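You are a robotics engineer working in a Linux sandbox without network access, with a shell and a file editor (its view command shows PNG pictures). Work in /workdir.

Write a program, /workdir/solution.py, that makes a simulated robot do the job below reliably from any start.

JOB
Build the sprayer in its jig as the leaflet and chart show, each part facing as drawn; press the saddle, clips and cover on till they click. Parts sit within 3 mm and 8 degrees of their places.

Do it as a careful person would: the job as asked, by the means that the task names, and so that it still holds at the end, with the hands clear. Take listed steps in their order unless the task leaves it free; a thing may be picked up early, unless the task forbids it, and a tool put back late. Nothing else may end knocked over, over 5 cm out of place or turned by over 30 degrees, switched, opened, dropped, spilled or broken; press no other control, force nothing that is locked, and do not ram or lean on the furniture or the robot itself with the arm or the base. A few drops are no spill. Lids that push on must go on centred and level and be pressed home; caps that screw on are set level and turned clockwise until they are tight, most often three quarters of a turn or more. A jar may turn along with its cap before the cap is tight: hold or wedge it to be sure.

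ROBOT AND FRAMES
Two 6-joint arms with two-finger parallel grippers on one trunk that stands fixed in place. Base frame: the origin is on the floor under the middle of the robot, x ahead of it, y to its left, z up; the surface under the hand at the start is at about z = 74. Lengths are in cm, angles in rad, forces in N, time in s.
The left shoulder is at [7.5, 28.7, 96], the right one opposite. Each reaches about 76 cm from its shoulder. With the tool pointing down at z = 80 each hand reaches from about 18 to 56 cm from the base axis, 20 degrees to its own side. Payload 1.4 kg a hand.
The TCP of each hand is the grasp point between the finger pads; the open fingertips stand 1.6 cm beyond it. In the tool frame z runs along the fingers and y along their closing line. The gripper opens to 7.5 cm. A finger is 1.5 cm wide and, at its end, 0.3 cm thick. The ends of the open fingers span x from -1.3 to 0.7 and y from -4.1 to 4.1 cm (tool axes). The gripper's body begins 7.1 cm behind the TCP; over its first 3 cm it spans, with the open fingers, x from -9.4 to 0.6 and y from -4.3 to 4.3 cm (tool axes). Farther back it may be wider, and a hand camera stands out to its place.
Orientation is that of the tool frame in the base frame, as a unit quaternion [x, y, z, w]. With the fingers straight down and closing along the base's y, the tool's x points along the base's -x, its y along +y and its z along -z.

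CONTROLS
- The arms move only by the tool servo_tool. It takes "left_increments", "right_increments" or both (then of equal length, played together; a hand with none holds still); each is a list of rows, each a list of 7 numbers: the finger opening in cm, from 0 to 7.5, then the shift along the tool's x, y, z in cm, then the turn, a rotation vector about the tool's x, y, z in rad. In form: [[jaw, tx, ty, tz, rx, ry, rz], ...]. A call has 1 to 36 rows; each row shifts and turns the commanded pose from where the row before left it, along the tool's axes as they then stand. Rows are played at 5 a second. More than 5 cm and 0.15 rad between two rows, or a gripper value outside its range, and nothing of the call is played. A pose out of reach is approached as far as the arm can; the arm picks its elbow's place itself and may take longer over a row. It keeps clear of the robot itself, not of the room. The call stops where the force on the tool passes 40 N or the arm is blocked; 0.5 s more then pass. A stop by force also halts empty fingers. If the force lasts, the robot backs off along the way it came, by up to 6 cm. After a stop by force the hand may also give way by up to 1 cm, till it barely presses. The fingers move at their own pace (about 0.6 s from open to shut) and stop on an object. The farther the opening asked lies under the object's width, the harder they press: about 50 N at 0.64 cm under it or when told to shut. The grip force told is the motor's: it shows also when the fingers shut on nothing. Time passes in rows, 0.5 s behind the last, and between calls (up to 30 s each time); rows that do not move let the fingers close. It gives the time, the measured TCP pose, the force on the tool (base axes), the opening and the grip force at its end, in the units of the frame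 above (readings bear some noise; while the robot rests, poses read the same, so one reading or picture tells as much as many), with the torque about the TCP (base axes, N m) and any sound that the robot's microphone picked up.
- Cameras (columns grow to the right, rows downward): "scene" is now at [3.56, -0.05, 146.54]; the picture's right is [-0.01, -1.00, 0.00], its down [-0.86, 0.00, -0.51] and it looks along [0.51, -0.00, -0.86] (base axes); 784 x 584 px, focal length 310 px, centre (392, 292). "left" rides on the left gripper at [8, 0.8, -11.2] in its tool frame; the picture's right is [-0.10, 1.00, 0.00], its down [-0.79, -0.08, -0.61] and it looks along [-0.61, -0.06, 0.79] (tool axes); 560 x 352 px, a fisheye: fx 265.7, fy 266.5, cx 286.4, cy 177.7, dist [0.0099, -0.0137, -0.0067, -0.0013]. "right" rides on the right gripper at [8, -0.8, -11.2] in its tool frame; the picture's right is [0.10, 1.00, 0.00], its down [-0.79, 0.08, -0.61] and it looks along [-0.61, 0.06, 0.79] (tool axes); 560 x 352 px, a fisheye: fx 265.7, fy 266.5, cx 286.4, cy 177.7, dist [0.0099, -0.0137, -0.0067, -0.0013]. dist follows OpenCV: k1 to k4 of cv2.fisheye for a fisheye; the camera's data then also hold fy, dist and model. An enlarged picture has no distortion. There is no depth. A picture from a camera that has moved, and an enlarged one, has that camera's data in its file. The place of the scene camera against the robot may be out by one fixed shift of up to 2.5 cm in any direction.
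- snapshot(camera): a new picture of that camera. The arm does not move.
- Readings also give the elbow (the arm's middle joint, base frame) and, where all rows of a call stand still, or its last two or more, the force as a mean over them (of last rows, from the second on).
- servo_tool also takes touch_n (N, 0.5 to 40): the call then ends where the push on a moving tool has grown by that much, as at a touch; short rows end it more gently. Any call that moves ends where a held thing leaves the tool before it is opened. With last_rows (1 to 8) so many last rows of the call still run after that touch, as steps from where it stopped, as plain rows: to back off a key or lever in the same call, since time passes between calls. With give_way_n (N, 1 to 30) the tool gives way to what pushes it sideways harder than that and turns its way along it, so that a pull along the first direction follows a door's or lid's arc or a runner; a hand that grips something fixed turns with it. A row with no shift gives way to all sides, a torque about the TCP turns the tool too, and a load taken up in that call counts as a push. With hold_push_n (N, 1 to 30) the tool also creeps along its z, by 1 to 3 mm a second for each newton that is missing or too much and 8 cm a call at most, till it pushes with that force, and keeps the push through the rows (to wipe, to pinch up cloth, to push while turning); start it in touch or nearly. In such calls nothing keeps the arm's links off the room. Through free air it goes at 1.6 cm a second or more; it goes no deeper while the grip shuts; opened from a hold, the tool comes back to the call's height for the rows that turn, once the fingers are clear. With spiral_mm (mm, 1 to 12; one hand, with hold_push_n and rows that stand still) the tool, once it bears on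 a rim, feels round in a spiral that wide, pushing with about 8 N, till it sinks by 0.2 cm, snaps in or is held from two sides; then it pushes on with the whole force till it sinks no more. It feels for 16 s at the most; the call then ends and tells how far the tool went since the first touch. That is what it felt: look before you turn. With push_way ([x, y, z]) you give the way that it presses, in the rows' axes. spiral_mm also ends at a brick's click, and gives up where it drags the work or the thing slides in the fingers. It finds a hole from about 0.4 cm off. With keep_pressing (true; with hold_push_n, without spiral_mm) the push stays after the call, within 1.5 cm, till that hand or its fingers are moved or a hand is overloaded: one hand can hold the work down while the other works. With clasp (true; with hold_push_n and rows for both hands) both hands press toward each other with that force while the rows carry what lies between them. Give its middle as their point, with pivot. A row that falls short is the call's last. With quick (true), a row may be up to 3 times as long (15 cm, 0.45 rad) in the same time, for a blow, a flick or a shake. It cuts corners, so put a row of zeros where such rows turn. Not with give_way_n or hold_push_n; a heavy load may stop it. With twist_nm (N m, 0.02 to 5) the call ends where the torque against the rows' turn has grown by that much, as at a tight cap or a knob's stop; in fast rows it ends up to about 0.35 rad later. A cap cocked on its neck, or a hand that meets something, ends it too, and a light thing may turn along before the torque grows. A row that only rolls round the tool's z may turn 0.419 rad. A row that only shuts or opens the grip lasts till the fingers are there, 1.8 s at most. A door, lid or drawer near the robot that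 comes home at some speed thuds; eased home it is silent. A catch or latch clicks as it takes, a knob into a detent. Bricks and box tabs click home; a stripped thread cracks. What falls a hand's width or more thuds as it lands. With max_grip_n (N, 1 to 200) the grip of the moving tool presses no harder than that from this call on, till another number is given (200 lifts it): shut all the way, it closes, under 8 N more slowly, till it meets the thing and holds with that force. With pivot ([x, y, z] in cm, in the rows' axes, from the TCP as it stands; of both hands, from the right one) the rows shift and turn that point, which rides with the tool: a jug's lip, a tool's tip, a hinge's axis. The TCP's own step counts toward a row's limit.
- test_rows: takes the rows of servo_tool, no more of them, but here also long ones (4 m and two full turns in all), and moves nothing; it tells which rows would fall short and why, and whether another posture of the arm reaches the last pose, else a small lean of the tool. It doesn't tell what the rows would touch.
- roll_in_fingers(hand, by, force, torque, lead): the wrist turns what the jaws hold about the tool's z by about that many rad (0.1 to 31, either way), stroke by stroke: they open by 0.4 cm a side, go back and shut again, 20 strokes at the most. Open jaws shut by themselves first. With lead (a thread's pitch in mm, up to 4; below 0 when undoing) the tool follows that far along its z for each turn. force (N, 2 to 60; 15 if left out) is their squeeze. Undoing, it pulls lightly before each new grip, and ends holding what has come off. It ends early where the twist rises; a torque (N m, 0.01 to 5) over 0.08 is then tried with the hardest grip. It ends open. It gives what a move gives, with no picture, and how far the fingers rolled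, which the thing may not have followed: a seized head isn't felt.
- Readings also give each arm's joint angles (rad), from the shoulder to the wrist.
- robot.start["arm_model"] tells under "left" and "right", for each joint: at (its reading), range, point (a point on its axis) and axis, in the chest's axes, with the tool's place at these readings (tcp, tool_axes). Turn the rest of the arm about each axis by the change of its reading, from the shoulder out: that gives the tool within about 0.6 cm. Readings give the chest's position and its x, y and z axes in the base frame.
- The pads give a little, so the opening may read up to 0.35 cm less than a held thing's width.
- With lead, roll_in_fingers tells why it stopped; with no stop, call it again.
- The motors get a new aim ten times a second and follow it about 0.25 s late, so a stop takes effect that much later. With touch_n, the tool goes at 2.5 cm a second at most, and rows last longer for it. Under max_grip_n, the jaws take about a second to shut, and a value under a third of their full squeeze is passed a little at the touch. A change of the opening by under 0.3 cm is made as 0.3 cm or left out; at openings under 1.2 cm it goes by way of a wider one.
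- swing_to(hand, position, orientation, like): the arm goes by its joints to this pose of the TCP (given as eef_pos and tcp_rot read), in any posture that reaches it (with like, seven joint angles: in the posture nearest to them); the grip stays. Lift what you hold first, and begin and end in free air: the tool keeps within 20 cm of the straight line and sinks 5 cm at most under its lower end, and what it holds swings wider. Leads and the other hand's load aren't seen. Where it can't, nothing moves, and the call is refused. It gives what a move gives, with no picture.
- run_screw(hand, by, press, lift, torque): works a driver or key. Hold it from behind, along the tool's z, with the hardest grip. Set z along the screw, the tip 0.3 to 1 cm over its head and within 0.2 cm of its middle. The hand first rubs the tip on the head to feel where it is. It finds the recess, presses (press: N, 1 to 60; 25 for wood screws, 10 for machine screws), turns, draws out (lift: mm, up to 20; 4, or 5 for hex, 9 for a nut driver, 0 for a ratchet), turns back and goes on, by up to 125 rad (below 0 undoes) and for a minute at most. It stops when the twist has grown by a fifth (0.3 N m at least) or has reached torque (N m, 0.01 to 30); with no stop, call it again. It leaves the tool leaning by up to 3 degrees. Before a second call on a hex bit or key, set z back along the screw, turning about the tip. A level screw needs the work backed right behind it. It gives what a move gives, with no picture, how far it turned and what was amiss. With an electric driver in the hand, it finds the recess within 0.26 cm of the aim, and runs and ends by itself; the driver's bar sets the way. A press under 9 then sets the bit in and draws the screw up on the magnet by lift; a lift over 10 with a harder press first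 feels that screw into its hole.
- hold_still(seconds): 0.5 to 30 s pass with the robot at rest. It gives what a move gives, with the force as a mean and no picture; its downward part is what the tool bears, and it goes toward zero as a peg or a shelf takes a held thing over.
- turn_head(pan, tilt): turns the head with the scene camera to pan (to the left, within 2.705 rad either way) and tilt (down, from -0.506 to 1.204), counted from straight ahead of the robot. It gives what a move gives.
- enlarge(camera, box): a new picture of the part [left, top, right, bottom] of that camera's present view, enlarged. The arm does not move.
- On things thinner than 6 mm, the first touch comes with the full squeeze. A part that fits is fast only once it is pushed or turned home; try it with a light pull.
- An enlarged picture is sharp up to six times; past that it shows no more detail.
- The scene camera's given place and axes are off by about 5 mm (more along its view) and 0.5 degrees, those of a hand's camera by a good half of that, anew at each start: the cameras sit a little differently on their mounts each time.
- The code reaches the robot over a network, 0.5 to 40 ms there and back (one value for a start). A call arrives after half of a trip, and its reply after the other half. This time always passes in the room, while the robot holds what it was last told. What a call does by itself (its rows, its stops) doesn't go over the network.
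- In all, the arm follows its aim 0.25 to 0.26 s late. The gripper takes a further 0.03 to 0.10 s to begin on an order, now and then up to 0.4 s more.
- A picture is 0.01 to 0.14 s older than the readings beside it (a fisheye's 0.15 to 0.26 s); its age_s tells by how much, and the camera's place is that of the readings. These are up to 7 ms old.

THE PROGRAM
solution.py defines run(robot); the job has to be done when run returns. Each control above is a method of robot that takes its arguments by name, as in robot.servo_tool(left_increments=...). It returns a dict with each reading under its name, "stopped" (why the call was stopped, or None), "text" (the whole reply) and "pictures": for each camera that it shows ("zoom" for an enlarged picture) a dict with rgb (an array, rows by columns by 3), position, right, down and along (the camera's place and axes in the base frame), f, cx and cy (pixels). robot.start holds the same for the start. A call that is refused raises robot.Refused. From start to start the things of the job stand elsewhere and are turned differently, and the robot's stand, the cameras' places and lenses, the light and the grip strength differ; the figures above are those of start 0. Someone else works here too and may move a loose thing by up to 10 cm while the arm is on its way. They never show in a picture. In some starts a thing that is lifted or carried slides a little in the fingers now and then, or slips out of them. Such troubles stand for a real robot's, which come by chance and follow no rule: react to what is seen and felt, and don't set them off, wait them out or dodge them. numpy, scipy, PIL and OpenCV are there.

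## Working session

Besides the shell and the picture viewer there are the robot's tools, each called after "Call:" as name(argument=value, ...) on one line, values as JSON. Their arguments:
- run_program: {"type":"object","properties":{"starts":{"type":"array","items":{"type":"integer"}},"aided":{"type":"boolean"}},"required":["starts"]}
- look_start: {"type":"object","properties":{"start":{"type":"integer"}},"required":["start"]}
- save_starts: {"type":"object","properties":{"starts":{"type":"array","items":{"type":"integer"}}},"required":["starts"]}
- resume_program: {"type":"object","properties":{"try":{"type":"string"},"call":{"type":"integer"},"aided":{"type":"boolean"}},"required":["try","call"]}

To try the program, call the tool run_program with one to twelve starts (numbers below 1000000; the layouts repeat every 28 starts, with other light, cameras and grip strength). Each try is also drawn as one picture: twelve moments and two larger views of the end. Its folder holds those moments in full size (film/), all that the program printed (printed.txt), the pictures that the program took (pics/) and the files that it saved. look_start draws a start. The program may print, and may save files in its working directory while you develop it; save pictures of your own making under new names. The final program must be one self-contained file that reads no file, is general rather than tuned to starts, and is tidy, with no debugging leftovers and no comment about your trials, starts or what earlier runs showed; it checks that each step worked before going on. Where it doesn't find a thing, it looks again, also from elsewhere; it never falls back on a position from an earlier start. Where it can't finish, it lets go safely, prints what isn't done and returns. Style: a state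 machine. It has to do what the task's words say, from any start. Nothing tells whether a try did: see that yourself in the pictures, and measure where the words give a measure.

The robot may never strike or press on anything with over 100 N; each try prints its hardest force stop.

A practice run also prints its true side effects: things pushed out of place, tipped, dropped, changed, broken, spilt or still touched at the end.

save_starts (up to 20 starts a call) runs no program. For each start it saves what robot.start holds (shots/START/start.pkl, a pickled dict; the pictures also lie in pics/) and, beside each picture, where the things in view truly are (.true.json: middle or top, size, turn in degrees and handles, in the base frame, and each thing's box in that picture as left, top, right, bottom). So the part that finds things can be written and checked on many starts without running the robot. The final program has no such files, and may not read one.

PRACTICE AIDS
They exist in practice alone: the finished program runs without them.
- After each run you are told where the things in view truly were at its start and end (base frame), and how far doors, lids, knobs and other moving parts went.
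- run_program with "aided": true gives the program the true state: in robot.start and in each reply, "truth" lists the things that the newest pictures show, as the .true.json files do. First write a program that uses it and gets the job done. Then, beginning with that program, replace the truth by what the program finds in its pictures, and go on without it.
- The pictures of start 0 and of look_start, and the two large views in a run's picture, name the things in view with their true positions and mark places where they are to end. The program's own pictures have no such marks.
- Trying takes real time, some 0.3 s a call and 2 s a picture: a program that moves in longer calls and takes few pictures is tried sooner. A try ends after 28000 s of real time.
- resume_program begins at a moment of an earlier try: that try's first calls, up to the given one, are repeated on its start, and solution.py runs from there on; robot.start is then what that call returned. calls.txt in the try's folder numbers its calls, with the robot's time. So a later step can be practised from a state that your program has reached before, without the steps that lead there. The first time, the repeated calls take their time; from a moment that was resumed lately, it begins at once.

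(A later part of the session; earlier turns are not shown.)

```bash
cd /workdir; wc -l src/*; cat src/j_job.py
```

```text
   125 src/a_math.py
   126 src/b_solid.py
   293 src/c_fit.py
    68 src/d_arm.py
   367 src/e_models.py
   299 src/f_finder.py
   183 src/g_bench.py
   487 src/h_plan.py
   287 src/i_hand.py
   672 src/j_job.py
  2907 total


# ---------------------------------------------------------------- the job

GRIP_FORCE, ARCH_FORCE, PINCH_FORCE = 30, 12, 6
SEATING_FORCE, PRESS_FORCES = 4, (17, 23, 29)
STEP = 0.45


def backed_off(tool, by, up=0.0):
    return shifted(tool, up * EZ - by * tool[:3, 2])


def grip_depth(part, grip):
    """How far the tool has to back off till its fingers are clear of the part."""
    points = apply(inv(grip), skin_points(part.solid))
    near = (np.abs(points[:, 1]) < 4.5) & (points[:, 0] < 1.0) & (points[:, 0] > finger_at(points[:, 2], 1) - 0.4)
    return TIP + 0.5 - points[near, 2].min(initial=0.0)


class Job:
    """The state machine. Each state is a method that returns the next state."""

    def __init__(self, robot):
        self.robot, self.bench = robot, Bench()
        self.arms = {side: Arm(robot, name) for name, side in SIDES.items()}
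        self.arm = self.arms[1]
        self.ready = self.inspected = self.holding = self.ending = False
        self.part, self.before = None, ()
        self.move = self.grip = self.first_grip = self.seating = None
        self.tries, self.doubts = Counter(), []

    def run(self, state):
        while state is not None:
            checkpoint(self, state)  #dev
            try:
                state = state()
            except (Stopped, self.robot.Refused, ValueError):
                note_stop(self)  #dev
                self.ending |= not self.allowed('recover', 8)
                state = self.recover if not self.ending or self.allowed('end', 4) else None
        missing = [part.name for part in self.bench.parts if not part.built]
        if missing:
            print('Not done: ' + ', '.join(missing))
        if self.doubts:
            print('Not surely in place: ' + ', '.join(dict.fromkeys(self.doubts)))
        if not missing and not self.doubts:
            print('The sprayer is built.')

    def allowed(self, what, times):
        """Counts a try at something for the present part, and tells whether it is still within its number."""
        self.tries[self.part and self.part.name, what] += 1
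        return self.tries[self.part and self.part.name, what] <= times

    def go(self, side, tool):
        """Takes an empty hand to a pose, with the other one out of its way."""
        relief = self.bench.relief()
        self.arm = self.arms[-side]
        self.arm.park(relief)
        self.arm = self.arms[side]
        self.arm.travel(tool, relief)

    def clear_hands(self):
        relief = self.bench.relief()
        for self.arm in (self.arm, self.arms[-self.arm.side]):
            self.arm.park(relief)

    def view_from_above(self, point, distance, *wishes):
        """Takes a hand's camera to where it looks freely down at a point; None if there is no such place."""
        found = plan_view(point, self.bench.relief(), distance, (self.arm.side, -self.arm.side), *wishes)
        if found:
            self.arms[found[0]].jaw = 6.0 if distance < 20 else WIDE_OPEN
            self.go(*found)
        return found

    # ------------------------------------------------------------ finding things

    def overview(self):
        """A sharp picture of the whole table, with both hands out of the way."""
        self.clear_hands()
        wide = self.robot.snapshot(camera='scene')['pictures']['scene']
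        size = np.array(wide['rgb'].shape[1::-1])
        corners = [[size / 2 + np.array([(i, j), (i + 1, j + 1)]) * size * wide['f'] / 1760 for i in range(-2, 2)]
                   for j in (-1, 0)]
        tiles = [[self.robot.enlarge(camera='scene', box=box.ravel().tolist())['pictures']['zoom'] for box in row]
                 for row in corners]
        view = View.of(dict(tiles[0][0], rgb=np.vstack([np.hstack([tile['rgb'] for tile in row]) for row in tiles])))
        view.T = View.of(wide).T
        return view

    def set_up(self):
        """Finds the jig, measures both arms against it, and finds the parts."""
        bench = self.bench
        for pan, tilt in ((0, 1.0), (0, 0.92), (0.2, 1.06), (-0.2, 1.06)):
            self.robot.turn_head(pan=pan, tilt=tilt)
            if bench.find_jig(self.overview()):
                break
        else:
            return self.finish
        calibration = Calibration(self.arms, bench)
        for arm in self.arms.values():
            arm.jaw, found = 4.0, 0
            for T in calibration.viewpoints(arm):
                if found < 7:
                    self.go(arm.side, T)
                    found += calibration.observe(arm)
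            note('cal', arm.name, found, len(calibration.finger_views))  #dev
            if found < 3:
                return self.set_up if self.allowed('set up', 1) else self.finish
        note('calibration', calibration.unknowns[:12], calibration.unknowns[12:], (calibration.misfits(calibration.unknowns) ** 2).sum(1).round())  #dev
        self.ready = True
        return self.survey

    def survey(self):
        """Finds where all loose things lie now."""
        view = self.overview()
        self.bench.survey(view)
        note_bench(self, view)  #dev
        return self.choose

    def choose(self):
        """Takes up the leaflet's next part; before the shell, those that have to be moved early."""
        bench = self.bench
        todo = [part for part in bench.parts if not part.built]
        if not todo or self.ending:
            return self.finish
        self.part, self.before = todo[0], ()
        if self.part is bench.shell:
            for i, part in enumerate(todo[1:-1], 1):
                if not part.stays and (part.T is None or must_move_early(part, bench, todo[:i])):
                    self.part, self.before = part, todo[:i]
                    break
        if self.part.T is None:
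            return self.search
        if bench.in_shell(self.part):
            return self.plan if self.part.measured else self.check
        return self.inspect if self.part.kind is COVER and not self.inspected else self.plan

    def search(self):
        """Looks over the table for a part; where that fails, at its seat, and from above with a hand's camera."""
        part, bench = self.part, self.bench
        if not self.allowed('search', 8):
            return self.finish
        self.survey()
        if part.T is None and self.seating and self.allowed('search seat', 1):
            part.T = bench.seat(part)
            return self.check
        places = [bench.jig[:3, 3] + (x, y, 0) for y in (0, 18, -18, 36, -36) for x in (8, -6, -20)]
        for place in [part.last_seen] * (part.last_seen is not None) + places:
            if part.T is not None or part.kind.large:
                break
            place = np.r_[place[:2], TABLE_Z + 2]
            if self.view_from_above(place, 27):
                bench.find_small(self.arm.look(place, 16, []), [part])
                note('scan', place, part.T is not None)  #dev
        part.stays |= part.T is None
        return self.choose if part.T is not None or self.allowed('miss', 2) else self.finish

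    def sighted(self, T, anew=True):
        """Where the hand's camera sees the loose part that should be at T; None if it isn't near.

        Anew, and where the view allows it, every way in which the part might lie there is considered.
        """
        part, arm, bench = self.part, self.arm, self.bench
        kind, others = part.kind, bench.backdrop([part])
        if kind.large:
            view = arm.look(blend(arm.T, T, 0.5)[:3, 3], 13, others)
        else:
            view = arm.look(T[:3, 3], 2 * kind.reach + 1.5, others)
        if part.measured:
            return T if self.anchor(view, T, anew) else None
        if anew and not kind.large and not kind.thin and view.T[2, 2] < -0.4:
            quality, seen = sight(kind, view, T[:3, 3], bench.ground(), 0.15, T)
        else:
            doubt, turns = 0.6 if anew else 0.2, (0.01, 0.01, 0.04) if kind.large else (0.02, 0.02, 0.04 if kind.thin else 0.1)
            info = spread((doubt, doubt, doubt / 2.5), turns)
            if kind.thin and kind.levelled(T)[1] > 0.05:
                info = spread((doubt, doubt, doubt / 2.5), 0.03 + 0.15 * np.eye(3)[1 - kind.flat_axis], T)
            fits = [fit_pose(part.solid, T @ flip, [view], info, 0.35, search=1.6 * doubt)
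                    for flip in FLIPS[:4 if anew and kind.thin else 1]]
            fit = fits[np.argmax([bias * fit.count * (fit.score - 0.35) for bias, fit in zip((1.3, 1.1, 1, 1), fits)])]
            quality, seen = fit.score - 0.2, fit.T
        note_fit(self, 'sight', view, part, T, seen, quality)  #dev
        return kind.nearest_twin(faced(kind, seen, [view]), T) if quality > 0.18 else None

    def anchor(self, view, T, first):
        """Corrects the arm's bias by where a view shows the shell, else all the work; the part in hand is at T."""
        bench, arm, part = self.bench, self.arm, self.part
        others, views = view.others, [view]
        marks = [(bench.work(), bench.jig, [others[0], others[-1]])] * 2
        if bench.shell.built and not part.kind.large:
            marks.insert(0, (SHELL.solid, bench.shell.T, [thing for thing in others if thing[0] is not SHELL.solid]))
            if first:
                views.insert(0, arm.look(blend(T, bench.shell.T, 0.3)[:3, 3], 13, others[:-1]))
        best = (0.0, None)
        for (solid, base, around), doubt in zip(marks, (0.35, 0.35, 1.3)[-len(marks):] if first else (0.12, 0.35)):
            if best[0] < 0.5:
                for each in views:
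                    each.others = around + [(part.solid, T)]
                fit = fit_pose(solid, base, views, spread(doubt, doubt / 30), 0.25, arm.T[:3, 3], 1.5 * doubt)
                note_fit(self, 'base', views[0], None, base, fit.T, fit.score, solid, count=fit.count)  #dev
                if fit.score > best[0] + 0.07:
                    best = fit.score, base @ inv(fit.T)
        view.others = others
        found = best[0] > (0.3 if part.kind is COVER else 0.37)
        if found:
            arm.correct(best[1], view)
        return found

    def inspect(self):
        """Before the cover hides it, measures how the shell has shifted and takes up again what has left its seat."""
        bench, self.inspected = self.bench, True
        if self.view_from_above(bench.shell.middle(), 27):
            view = self.arm.look(bench.shell.middle(), 15, [])
            bench.follow_shell(view)
            for part in bench.unseated(view):
                note('UNSEATED', part.name)  #dev
                part.built = part.measured = False
        return self.choose

    # ------------------------------------------------------------ picking a part up

    def plan(self):
        """Chooses the part's next move; one that sits badly and has no better grip is taken back as it was put in."""
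        part, bench = self.part, self.bench
        if not self.allowed('plan', 14):
            return self.finish
        source, move = plan_pick(part, bench, self.before)
        if part.measured and self.seating and (move is None or move.rough) and self.allowed('take back', 2):
            tool = shifted(self.seating.target @ self.seating.grip, -0.1 * EZ)
            source, move = part.T, self.seating._replace(grip=inv(part.T) @ tool, stop='aside')
        self.move = move
        note_move(self, source)  #dev
        if self.move is None:
            if not part.kind.large and not bench.in_shell(part) and self.allowed('sweep', 4) and plan_sweep(part, bench):
                return self.sweep
            if self.before and not self.allowed('no early plan', 1):
                part.stays = True
                return self.choose
            if part.measured and part.kind.apart(part.T, bench.seat(part))[0] < 0.5:
                self.doubts.append(part.name)
                return self.accept
            part.lose()
            return self.search if self.allowed('no plan', 2) else self.finish
        part.T, self.grip = source, self.move.grip
        return self.approach

    def sweep(self):
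        """Draws a part that no grip reaches toward an arm, with the fingertips bearing on it."""
        part, bench = self.part, self.bench
        side, start, _ = plan_sweep(part, bench)
        self.arms[side].jaw = 4.0
        self.go(side, backed_off(start, 3.0, 1.5))
        seen = self.sighted(part.T)
        part.T = part.T if seen is None else seen
        found = seen is not None and plan_sweep(part, bench)
        if found:
            side, start, end = found
            note('sweep', _desc(side, start), _desc(side, end))  #dev
            self.arms[side].jaw = PRESS_GAP
            self.go(side, shifted(start, 1.5 * EZ))
            self.arm.settle(shifted(start, 1.0 * EZ), 0.15, 0.3)
            for goal in (shifted(start, -0.6 * EZ), shifted(end, -0.8 * EZ), shifted(end, 3 * EZ)):
                self.arm.line(goal, 0.7)
                note('  at', (self.arm.T - goal)[:3, 3], self.arm.force, true_of(self, part.name))  #dev
        part.lose()
        return self.search

    def opening(self, tool):
        """The widest opening for which there is room round the part."""
        relief, least = self.bench.relief(), self.move.width + 2 * (0.3 if self.move.stop == 'aside' else PICK_SPARE)
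        extras = [more for more in (0.25, 0.5) if relief.sunk(apply(tool, finger_cloud(least, more + 0.25)), 0.2) < 0]
        return min(WIDE_OPEN, least + 2 * max(extras, default=0))

    def approach(self):
        """Brings the open fingers round the part, sighting it twice on the way."""
        part, depth = self.part, grip_depth(self.part, self.grip)
        arm = self.arms[self.move.side]
        arm.jaw = self.opening(part.T @ self.grip)
        self.go(arm.side, backed_off(part.T @ self.grip, depth + 2.5, 1.0))
        for last in (False, True):
            seen = self.sighted(part.T, not last)
            if seen is None:
                part.failures.append((arm.side, self.grip))
                return self.look_again
            shift, angle = part.kind.apart(seen, part.T)
            part.T = seen
            if shift > 1.0 or angle > 0.2:
                return self.plan
            arm.reach(backed_off(seen @ self.grip, depth), 0.1 if last else 0.3, 0.35)
        arm.reach(part.T @ self.grip, 0.08, 0.1)
        miss = (arm.T - part.T @ self.grip)[:3, 3]
        note('reach', miss, arm.force, 'open', arm.jaw - self.move.width)  #dev
        if 0.15 < miss[2] < 0.55 and norm(miss[:2]) > 0.15:
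            arm.relax()
            part.T = shifted(part.T, miss[2] * EZ)
            arm.reach(shifted(part.T @ self.grip, 0.1 * EZ), 0.08, 0.15)
            miss = (arm.T - part.T @ self.grip)[:3, 3]
            note('reach again', miss, arm.force)  #dev
        return self.grasp if norm(miss) < 0.45 else self.let_go
< truncated lines 313-401 >
...get - seat)[2, 3]
        return float(np.clip(self.bench.relief([self.part]).sunk(fingers) + 0.1, least, planned + 0.6))

    def mouth(self):
        """How far above its place the part begins to enter it."""
        return self.part.kind.entry if self.move.stop in ('seat', 'slot') else 0.0

    def tool_for(self, offset):
        """The tool's pose that has the held part at its place, or so far from it."""
        held = self.held()
        place = self.bench.seat(self.part) if self.move.stop == 'seat' else self.move.target
        return self.part.kind.nearest_twin(shifted(place, offset), held) @ self.grip

    def carry(self):
        """Takes the part over its next place, high enough for it to pass even if it should droop in the fingers."""
        part, arm, move = self.part, self.arm, self.move
        load = apply(inv(self.grip), skin_points(part.solid)[::3])
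        droop = 0.22 * np.linalg.norm(load, axis=1).max()
        goal = shifted(move.target, (self.mouth() + 1.0 + 0.7 * droop) * EZ) @ self.grip
        if move.stop == 'table':
            goal = shifted(move.target, 1.5 * EZ) @ move.grip
        elif not reachable(arm.side, move.target @ self.grip @ LEANS[:len(LEANS) * 3 // 4]).any():
            return self.lay_aside
        self.inspected = False
        arm.travel(goal, self.bench.relief([part]), load, 2.0 + droop)
        return self.put_down if move.stop == 'table' else self.align

    def lay_aside(self):
        """Plans to put the held part down, so that it can be taken better."""
        part, arm = self.part, self.arm
        part.failures.append((arm.side, self.move.grip))
        arm.line(shifted(arm.T, 3 * EZ))
        in_hand, move = plan_put_down(part, self.bench, arm.side, self.grip)
        if move is None or not self.allowed('lay aside', 4):
            move = self.move._replace(target=part.T, grip=self.grip, stop='slot' if part.kind.thin else 'table')
        else:
            self.grip = self.first_grip = inv(in_hand)
        self.move = move
        note_move(self, self.held())  #dev
        return self.carry

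    def align(self):
        """Brings the part just over the mouth of its place."""
        part, arm, anchored = self.part, self.arm, False
        for looks in range(4):
            view = self.look_at_load()
            if not self.measure_grip(view, 0.3) and not looks and self.allowed('unseen', 1):
                return self.lay_aside
            anchored |= self.anchor(view, self.held(), not anchored)
            goal = arm.attainable(self.tool_for((0.35 + max(self.mouth(), self.rise())) * EZ))
            error = twist_between(arm.T, goal, self.held()[:3, 3])
            note('align', error[:3], error[3:] / DEG)  #dev
            if looks > 1 and error[2] < -0.7 and self.allowed('held up', 2):
                arm.relax()
                return self.lay_aside
            arm.settle(goal, 0.05, 0.3)
            if norm(error[:2]) < 0.15 and abs(error[2]) < 0.5 and norm(error[3:]) * part.kind.reach < 0.25:
                break
        return self.lay_aside if not anchored and self.move.stop == 'seat' and self.allowed('adrift', 1) else self.insert

    def lower(self, aside, rise):
        """Lowers the part in short steps, and tells how far above its place it stays.

        It is steered on the way till its place guides it; from there on it goes straight down.
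        """
        arm, closing = self.arm, self.part.kind is COVER
        goal, guided = self.tool_for(aside + rise * EZ), self.mouth() - (0.3 if closing else 0.65) - rise
        left, stalls = (arm.T - goal)[2, 3], 0
        while left > 0.07 and stalls < 2:
            step = STEP if left > guided else left
            over = goal if left > guided else shifted(arm.T, -left * EZ)
            arm.line(shifted(over, max(left - step, -0.1) * EZ), 0.2 if closing else 0.5)
            if (arm.T - goal)[2, 3] > max(guided, 0.07):
                arm.steer(goal, 0.09)
            stalls += left - (arm.T - goal)[2, 3] < 0.3 * min(step, left)
            left = (arm.T - goal)[2, 3]
            note('  step', (arm.T - goal)[:3, 3], arm.force)  #dev
        for _ in range(2):
            if (arm.T - goal)[2, 3] > 0.25 and arm.force[2] < 4:
                arm.push(-1.5 * EZ, arm.T[:3, 3])
                note('  push', (arm.T - goal)[:3, 3], arm.force)  #dev
        view = self.look_at_load()
        self.measure_grip(view, 0.3)
        self.anchor(view, self.held(), False)
        note('inserted rise', rise, (arm.T - self.tool_for(np.zeros(3)))[:3, 3])  #dev
        return (arm.T - self.tool_for(np.zeros(3)))[2, 3]

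    def insert(self):
        """Puts the part in; where it catches, it is tried a little aside, mostly along the camera's sight."""
        arm, kind, rise = self.arm, self.part.kind, self.rise()
        ahead = unit((self.held() - arm.camera())[:3, 3] * (1, 1, 0))
        deep_enough = max(rise + (0.2 if kind in ARCHES else 0.27), 0 if kind.large else self.mouth() - 0.65, 0.6 * (not self.mouth()))
        offsets = [(0, 0), (0.22, 0), (-0.22, 0), (0, 0.16), (0, -0.16), (0.45, 0), (-0.45, 0)]
        if kind.thin and self.move.width < 1:
            offsets = [(0, 0), (-0.25, 0), (0.25, 0), (-0.5, 0), (0.5, 0), (0, 0.16), (0, -0.16), (-0.75, 0), (0.75, 0)]
        for along, across in offsets:
            aside = along * ahead + across * np.cross(EZ, ahead)
            if along or across:
                arm.relax()
                arm.line(shifted(arm.T, 0.4 * EZ), 0.6)
                arm.settle(self.tool_for(aside + (0.35 + max(self.mouth(), rise)) * EZ), 0.05, 0.3)
            if self.lower(aside, rise) < deep_enough:
                return self.release
        arm.relax()
        return self.lay_aside if self.allowed('caught', 2) else self.release

    def put_down(self):
        """Sets the part on a level spot."""
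        part, arm, target = self.part, self.arm, self.move.target
        self.measure_grip(self.look_at_load(), 0.3)
        tool = target @ self.move.grip
        T = part.kind.nearest_twin(tool @ inv(self.grip), target)
        level = part.kind.levelled(T)[0] if part.kind.levelled(target)[1] < 0.05 else T
        floor = apply(target, part.solid.corners)[:, 2].min()
        goal = part.kind.lying(level[:3, :3], (*level[:2, 3], floor)) @ inv(T) @ tool
        goal = goal if reachable(arm.side, goal) else tool
        arm.reach(shifted(goal, 0.5 * EZ), 0.3, 0.3)
        arm.line(shifted(goal, -0.2 * EZ), 0.5)
        note('down', twist_between(arm.T, goal, goal[:3, 3]), arm.force)  #dev
        return self.release

    def release(self):
        """Opens the fingers as far as there is room, and backs off along them."""
        part, arm, width = self.part, self.arm, self.move.width
        part.T, tool, relief = self.held(), arm.T, self.bench.relief([part])
        spares = [spare for spare in (0.3, PICK_SPARE) if relief.sunk(apply(tool, finger_cloud(width, spare + 0.15))) < 0]
        arm.relax()
        self.holding = False
        self.seating = self.move._replace(grip=self.grip, target=part.T) if self.move.stop == 'seat' else None
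        arm.set_jaw(width + 2 * max(spares, default=RELEASE_SPARE))
        note('released', arm.gap, (arm.T - tool)[:3, 3])  #dev
        depth = grip_depth(part, self.grip)
        arm.line(backed_off(tool, depth), 0.8)
        arm.line(backed_off(tool, depth + 1.5, 1.0))
        note_truth(self)  #dev
        return self.check if self.move.stop == 'seat' else self.relocate

    # ------------------------------------------------------------ checking, mending and pressing

    def look_at_part(self):
        """A view of the part in work, made true by the shell or the jig; none if they aren't seen."""
        part, arm = self.part, self.arm
        view = arm.look(blend(arm.T, part.T, 0.7 if part.kind.large else 1)[:3, 3],
                        14 if part.kind.large else max(4.5, part.kind.reach + 2), self.bench.backdrop([part]))
        return [view] if self.anchor(view, part.T, True) else []

    def fit_in_shell(self, views):
        """The pose of the part in work that fits these views best; if it isn't at its seat, it may be turned."""
        part = self.part
        seat = part.kind.nearest_twin(self.bench.seat(part), part.T)
        starts = [(part.T, 0.6)] + [(seat, 0)] * (part.kind.apart(part.T, seat)[0] < 3)
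        fits = [fit_pose(part.solid, T, views, spread(0.3, 0.12), 0.3, search=search) for T, search in starts]
        if max(fit.score for fit in fits) < 0.55 and not part.kind.large:
            T = starts[-1][0]
            fits += [fit_pose(part.solid, moved(T, np.r_[0, 0, 0.2, angle * axis], T[:3, 3]), views, spread(0.5, 0.2), 0.45, search=0.7)
                     for axis in T[:3, :3].T for angle in (-0.6, -0.3, 0.3, 0.6)]
        fit = max(fits, key=lambda fit: fit.score)
        return fit._replace(T=faced(part.kind, fit.T, views))

    def check(self):
        """Measures from two or three sides how the part lies in its seat."""
        part, bench, kind = self.part, self.bench, self.part.kind
        if not self.allowed('check', 14):
            return self.finish
        near_hand = norm((self.arm.T - part.T)[:3, 3]) < (16 if kind.large else 9)
        views, fit = self.look_at_part() if near_hand else [], None
        for looks in range(3):
            rays = [unit(part.T[:3, 3] - view.T[:3, 3]) for view in views]
            facing = part.T[:3, kind.flat_axis] * kind.thin
            if self.view_from_above(part.middle(), 27 if kind.large else 19, rays, facing):
                views = self.look_at_part() + views
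            if len(views) < 2:
                continue
            fit = self.fit_in_shell(views)
            shift, angle = kind.apart(fit.T, bench.seat(part))
            for k, view in enumerate(views): note_fit(self, 'placed%d' % k, view, part, kind.nearest_twin(bench.seat(part), fit.T), fit.T, fit.score, count=fit.count, quiet=k)  #dev
            note('CHECK', part.name, shift, angle / DEG)  #dev
            leeway = 1.6 if part.clicked else 1.0 if len(views) < 3 else 1.3
            if fit.score > 0.42 and shift < 0.2 * leeway and angle < (5.5 + 3 * (kind is JET)) * DEG * leeway ** 0.7:
                part.T = fit.T
                return self.press if kind.snaps and not part.clicked and self.allowed('press', 3) else self.accept
            if len(views) > 2 or fit.score > 0.5 and kind.snaps and not part.clicked:
                break
        if fit is None or fit.score < 0.35:
            bench.dismiss(part)
            return self.search
        part.T, part.measured = fit.T, True
        return self.mend

    def mend(self):
        """Chooses how to set right a part that doesn't sit well: by a pinch, a press, or a new grip."""
        part, seat = self.part, self.bench.seat(self.part)
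        aside, angle = norm((part.T - seat)[:2, 3]), part.kind.apart(part.T, seat)[1]
        if part.clicked and not part.kind.large:
            self.doubts.append(part.name)
            return self.accept
        if aside < 0.45 and angle < 30 * DEG:
            turned = abs(rotvec(part.kind.nearest_twin(part.T, seat) @ inv(seat))[2]) > 0.5 * angle
            if part.kind is JET and self.seating and (turned or part.presses) and self.allowed('pinch', 2):
                return self.pinch
            if (part.kind.snaps or part.kind is JET) and angle < 20 * DEG and self.allowed('press', 3):
                return self.press
        return self.plan

    def pinch(self):
        """Squares the part by shutting the fingers lightly where they let go of it."""
        self.move, self.grip = self.seating, self.seating.grip
        part, tool, arm = self.part, self.move.target @ self.grip, self.arms[self.move.side]
        depth, arm.jaw = grip_depth(part, self.grip), self.move.width + 2 * PICK_SPARE
        self.go(arm.side, backed_off(tool, depth + 1.5, 1.0))
        self.look_at_part()
        arm.reach(backed_off(tool, depth), 0.2, 0.3)
        arm.reach(tool, 0.08, 0.15)
        arm.set_jaw(0, PINCH_FORCE)
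        note('pinch', arm.gap)  #dev
        return self.release

    def press(self):
        """Presses the part down with the fingertips: one that snaps till it clicks, any other lightly."""
        part, bench, kind = self.part, self.bench, self.part.kind
        T = kind.nearest_twin(part.T, bench.seat(part))
        for spot in kind.press_at:
            point = apply(T, spot)
            across = T[:3, kind.flat_axis] * (kind in ARCHES)
            found = not part.clicked and plan_press(point, bench.relief(), across, part.presses)
            if not found:
                continue
            part.presses.append(found)
            side, tool = found
            arm = self.arms[side]
            arm.jaw = PRESS_GAP
            self.go(side, shifted(tool, 2 * EZ))
            note('press', arm.name, _desc(side, tool))  #dev
            self.look_at_part()
            for force in PRESS_FORCES if kind.snaps else [SEATING_FORCE]:
                if not part.clicked:
                    arm.reach(shifted(tool, 0.5 * EZ), 0.06, 0.2)
                    arm.line(shifted(tool, -0.1 * EZ), 0.5)
                    note('touch', (arm.T - tool)[:3, 3], arm.force)  #dev
                    part.clicked = arm.press(point, force) and kind.snaps
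                    arm.line(shifted(tool, 2 * EZ))
                    note_truth(self)  #dev
        self.arm.set_jaw(4.0)
        return self.check

    def accept(self):
        part, bench = self.part, self.bench
        part.T, part.built = part.T if part is bench.shell else bench.seat(part), True
        if part.kind.snaps and not part.clicked:
            self.doubts.append(part.name)
        self.seating = None
        note_truth(self, True)  #dev
        return self.choose

    # ------------------------------------------------------------ troubles and the end

    def recover(self):
        """After a move that was stopped: lifts the hand, and goes on with its load or looks for the part."""
        part, arm, bench = self.part, self.arm, self.bench
        arm.resume()
        if self.holding and self.gripping():
            arm.line(shifted(arm.T, 1.5 * EZ))
            return self.carry if self.allowed('carry on', 1) and not self.ending else self.lay_aside
        if self.holding:
            T, self.holding = self.held(), False
            part.T = shifted(T, bench.relief([part]).sunk(apply(T, part.solid.corners)) * EZ)
        arm.line(backed_off(arm.T, 2.0, 2.0))
        if not self.ready:
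            return self.finish if self.ending else self.set_up
        if part is not None and part.T is not None and not part.built:
            part.measured = False
            if not bench.in_shell(part):
                part.lose()
        return self.choose

    def finish(self):
        self.clear_hands()


def run(robot):
    robot = Recorder(robot)  #dev
    if resumed(robot): return  #dev
    job = Job(robot)
    job.run(job.set_up)
```

```bash
cd /workdir; cat dev/mk.sh; cat dev/ed.py; grep -n "0.85" src/e_models.py
```

```text
#!/bin/bash
# dev build; usage: mk.sh '{"stop":...}'
cd /workdir
echo "${1:-{\}}" > dev/opt.json
rm -f dev/halt
( echo "import os; os.environ['OMP_NUM_THREADS']=os.environ['OPENBLAS_NUM_THREADS']='1'"; cat src/[a-z]_*.py dev/rec.py dev/notes.py ) > solution.py
python3 -c "import ast;ast.parse(open('solution.py').read())" && python3 -m pyflakes solution.py 2>/dev/null | head
def sub(f,a,b,n=1):
    f='/workdir/'+(f if '/' in f else 'src/'+[x for x in __import__('os').listdir('/workdir/src') if x.startswith(f+'_')][0])
    s=open(f).read(); assert s.count(a)>=1,(f,a); assert n==0 or s.count(a)==1,('many',f,a); open(f,'w').write(s.replace(a,b))
def between(f,a,b,new):
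    f='/workdir/'+(f if '/' in f else 'src/'+[x for x in __import__('os').listdir('/workdir/src') if x.startswith(f+'_')][0])
    s=open(f).read(); i=s.index(a); j=s.index(b,i) if b else len(s); open(f,'w').write(s[:i]+new+s[j:])
103:    pieces += cradle(0, SEATS['inline filter'], (0.935, 1.63), -0.855, (-1.196, -3.39), deep)
274:            Piece(ring(circle(0.42, sides=16), 1, -0.85), ring(circle(0.2, sides=16), 1, -1.1), 'black')],
```

```bash
cd /workdir; sed -i '274s/-0.85/-0.8/' src/e_models.py; sed -n 274p src/e_models.py; sed -n 310,403p src/j_job.py
```

```text
            Piece(ring(circle(0.42, sides=16), 1, -0.8), ring(circle(0.2, sides=16), 1, -1.1), 'black')],
        return self.plan

    def gripping(self):
        least = 0 if self.move.rough else self.move.width - (0.5 if self.part.kind.snaps else 0.33)
        return max(least, 0.015) < self.arm.gap < self.move.width + 0.1

    def grasp(self):
        part, arm = self.part, self.arm
        planned = inv(self.grip)
        off = twist_between(planned, inv(arm.T) @ part.T, np.zeros(3))
        self.grip = self.first_grip = inv(moved(planned, off * (1, 0, 1, 0, 1, 0), np.zeros(3)))
        arm.set_jaw(0, ARCH_FORCE if part.kind in ARCHES else GRIP_FORCE)
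        note('gap', arm.gap, self.move.width, 'F', arm.force)  #dev
        if not self.gripping():
            return self.let_go
        self.holding, part.measured = True, False
        arm.line(shifted(arm.T, 2.5 * EZ))
        if self.measure_grip(self.look_at_load(), 0.6, not part.kind.thin) or self.move.rough:
            askew = part.kind.apart(inv(self.grip), planned)[1] > 0.2 and not part.kind.large
            unready = askew or part.kind is COVER and not self.inspected
            return self.lay_aside if self.move.stop == 'aside' or unready and self.move.stop == 'seat' else self.carry
        arm.line(shifted(arm.T, -2.2 * EZ))
        return self.let_go

    def let_go(self):
        """Gives up a grip; the part is then sighted anew."""
        arm, tool = self.arm, self.arm.T
        self.holding = False
        self.part.failures.append((arm.side, self.move.grip))
        arm.relax()
        arm.set_jaw(max(arm.gap, self.move.width) + 2 * PICK_SPARE)
        arm.line(backed_off(tool, grip_depth(self.part, self.grip) + 1.5, 1.0))
        return self.relocate

    def relocate(self):
        part = self.part
        part.measured = False
        if not self.bench.in_shell(part):
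            seen = self.sighted(part.T)
            if seen is None:
                part.lose()
            part.T = seen
        return self.survey if part is self.bench.shell and self.tries[part.name, 'caught'] else self.choose

    def held(self):
        return self.arm.T @ inv(self.grip)

    def look_at_load(self):
        part, arm = self.part, self.arm
        middle = blend(arm.T, self.held(), 0.5 if part.kind.large else 1)[:3, 3]
        return arm.look(middle, 13 if part.kind.large else max(4.5, part.kind.reach + 1.5), self.bench.backdrop([part]))

    def measure_grip(self, view, search, may_turn=False):
        """Measures how the part lies in the fingers, where it may have slid, and tells whether it is seen there."""
        part, arm, T = self.part, self.arm, self.held()
        tcp, square, pitch = arm.T[:3, 3], *((0.03, 0.1) if part.kind.large else (0.01, 0.015))
        info = spread(0.3, 0.2) if self.move.rough else spread((0.12, 0.03, 0.12), (square, pitch, square), arm.T)
        fit = fit_pose(part.solid, T, [view], info, 0.3, tcp, search, arm.T @ inv(self.first_grip))
        if fit.score < (0.45 if may_turn else 0.3):
            info = spread((0.4, 0.03, 0.4), (square, 0.15 if may_turn else pitch, square), arm.T)
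            angles = (0, -0.25, 0.25, -0.5, 0.5) if may_turn else (0,)
            starts = [moved(T, np.r_[0, 0, 0, angle * arm.T[:3, 1]], tcp) for angle in angles]
            slid = max((fit_pose(part.solid, start, [view], info, 0.35, tcp, 1.2) for start in starts), key=lambda fit: fit.score)
            if slid.score > max(0.45, fit.score + 0.17) and slid.count > 0.7 * fit.count:
                note('SLID', fit.score, slid.score)  #dev
                fit, self.first_grip = slid, inv(slid.T) @ arm.T
        note_fit(self, 'held', view, part, T, fit.T, fit.score, count=fit.count)  #dev
        if fit.score > 0.3:
            self.grip = inv(fit.T) @ arm.T
        return fit.score > 0.16

    # ------------------------------------------------------------ putting it in

    def rise(self):
        """How far above its seat the part is to be let go, so that neither it nor the fingers bear on anything."""
        if self.move.stop != 'seat':
            return 0.0
        seat = self.part.kind.nearest_twin(self.bench.seat(self.part), self.move.target)
        fingers = apply(seat @ self.grip, finger_cloud(self.move.width, 0.1))
        least, planned = 0.25 * self.part.kind.snaps + 0.15 * (self.part.kind is COVER), (self.move.target - seat)[2, 3]
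        return float(np.clip(self.bench.relief([self.part]).sunk(fingers) + 0.1, least, planned + 0.6))

    def mouth(self):
        """How far above its place the part begins to enter it."""
        return self.part.kind.entry if self.move.stop in ('seat', 'slot') else 0.0

    def tool_for(self, offset):
        """The tool's pose that has the held part at its place, or so far from it."""
        held = self.held()
        place = self.bench.seat(self.part) if self.move.stop == 'seat' else self.move.target
        return self.part.kind.nearest_twin(shifted(place, offset), held) @ self.grip

    def carry(self):
        """Takes the part over its next place, high enough for it to pass even if it should droop in the fingers."""
```

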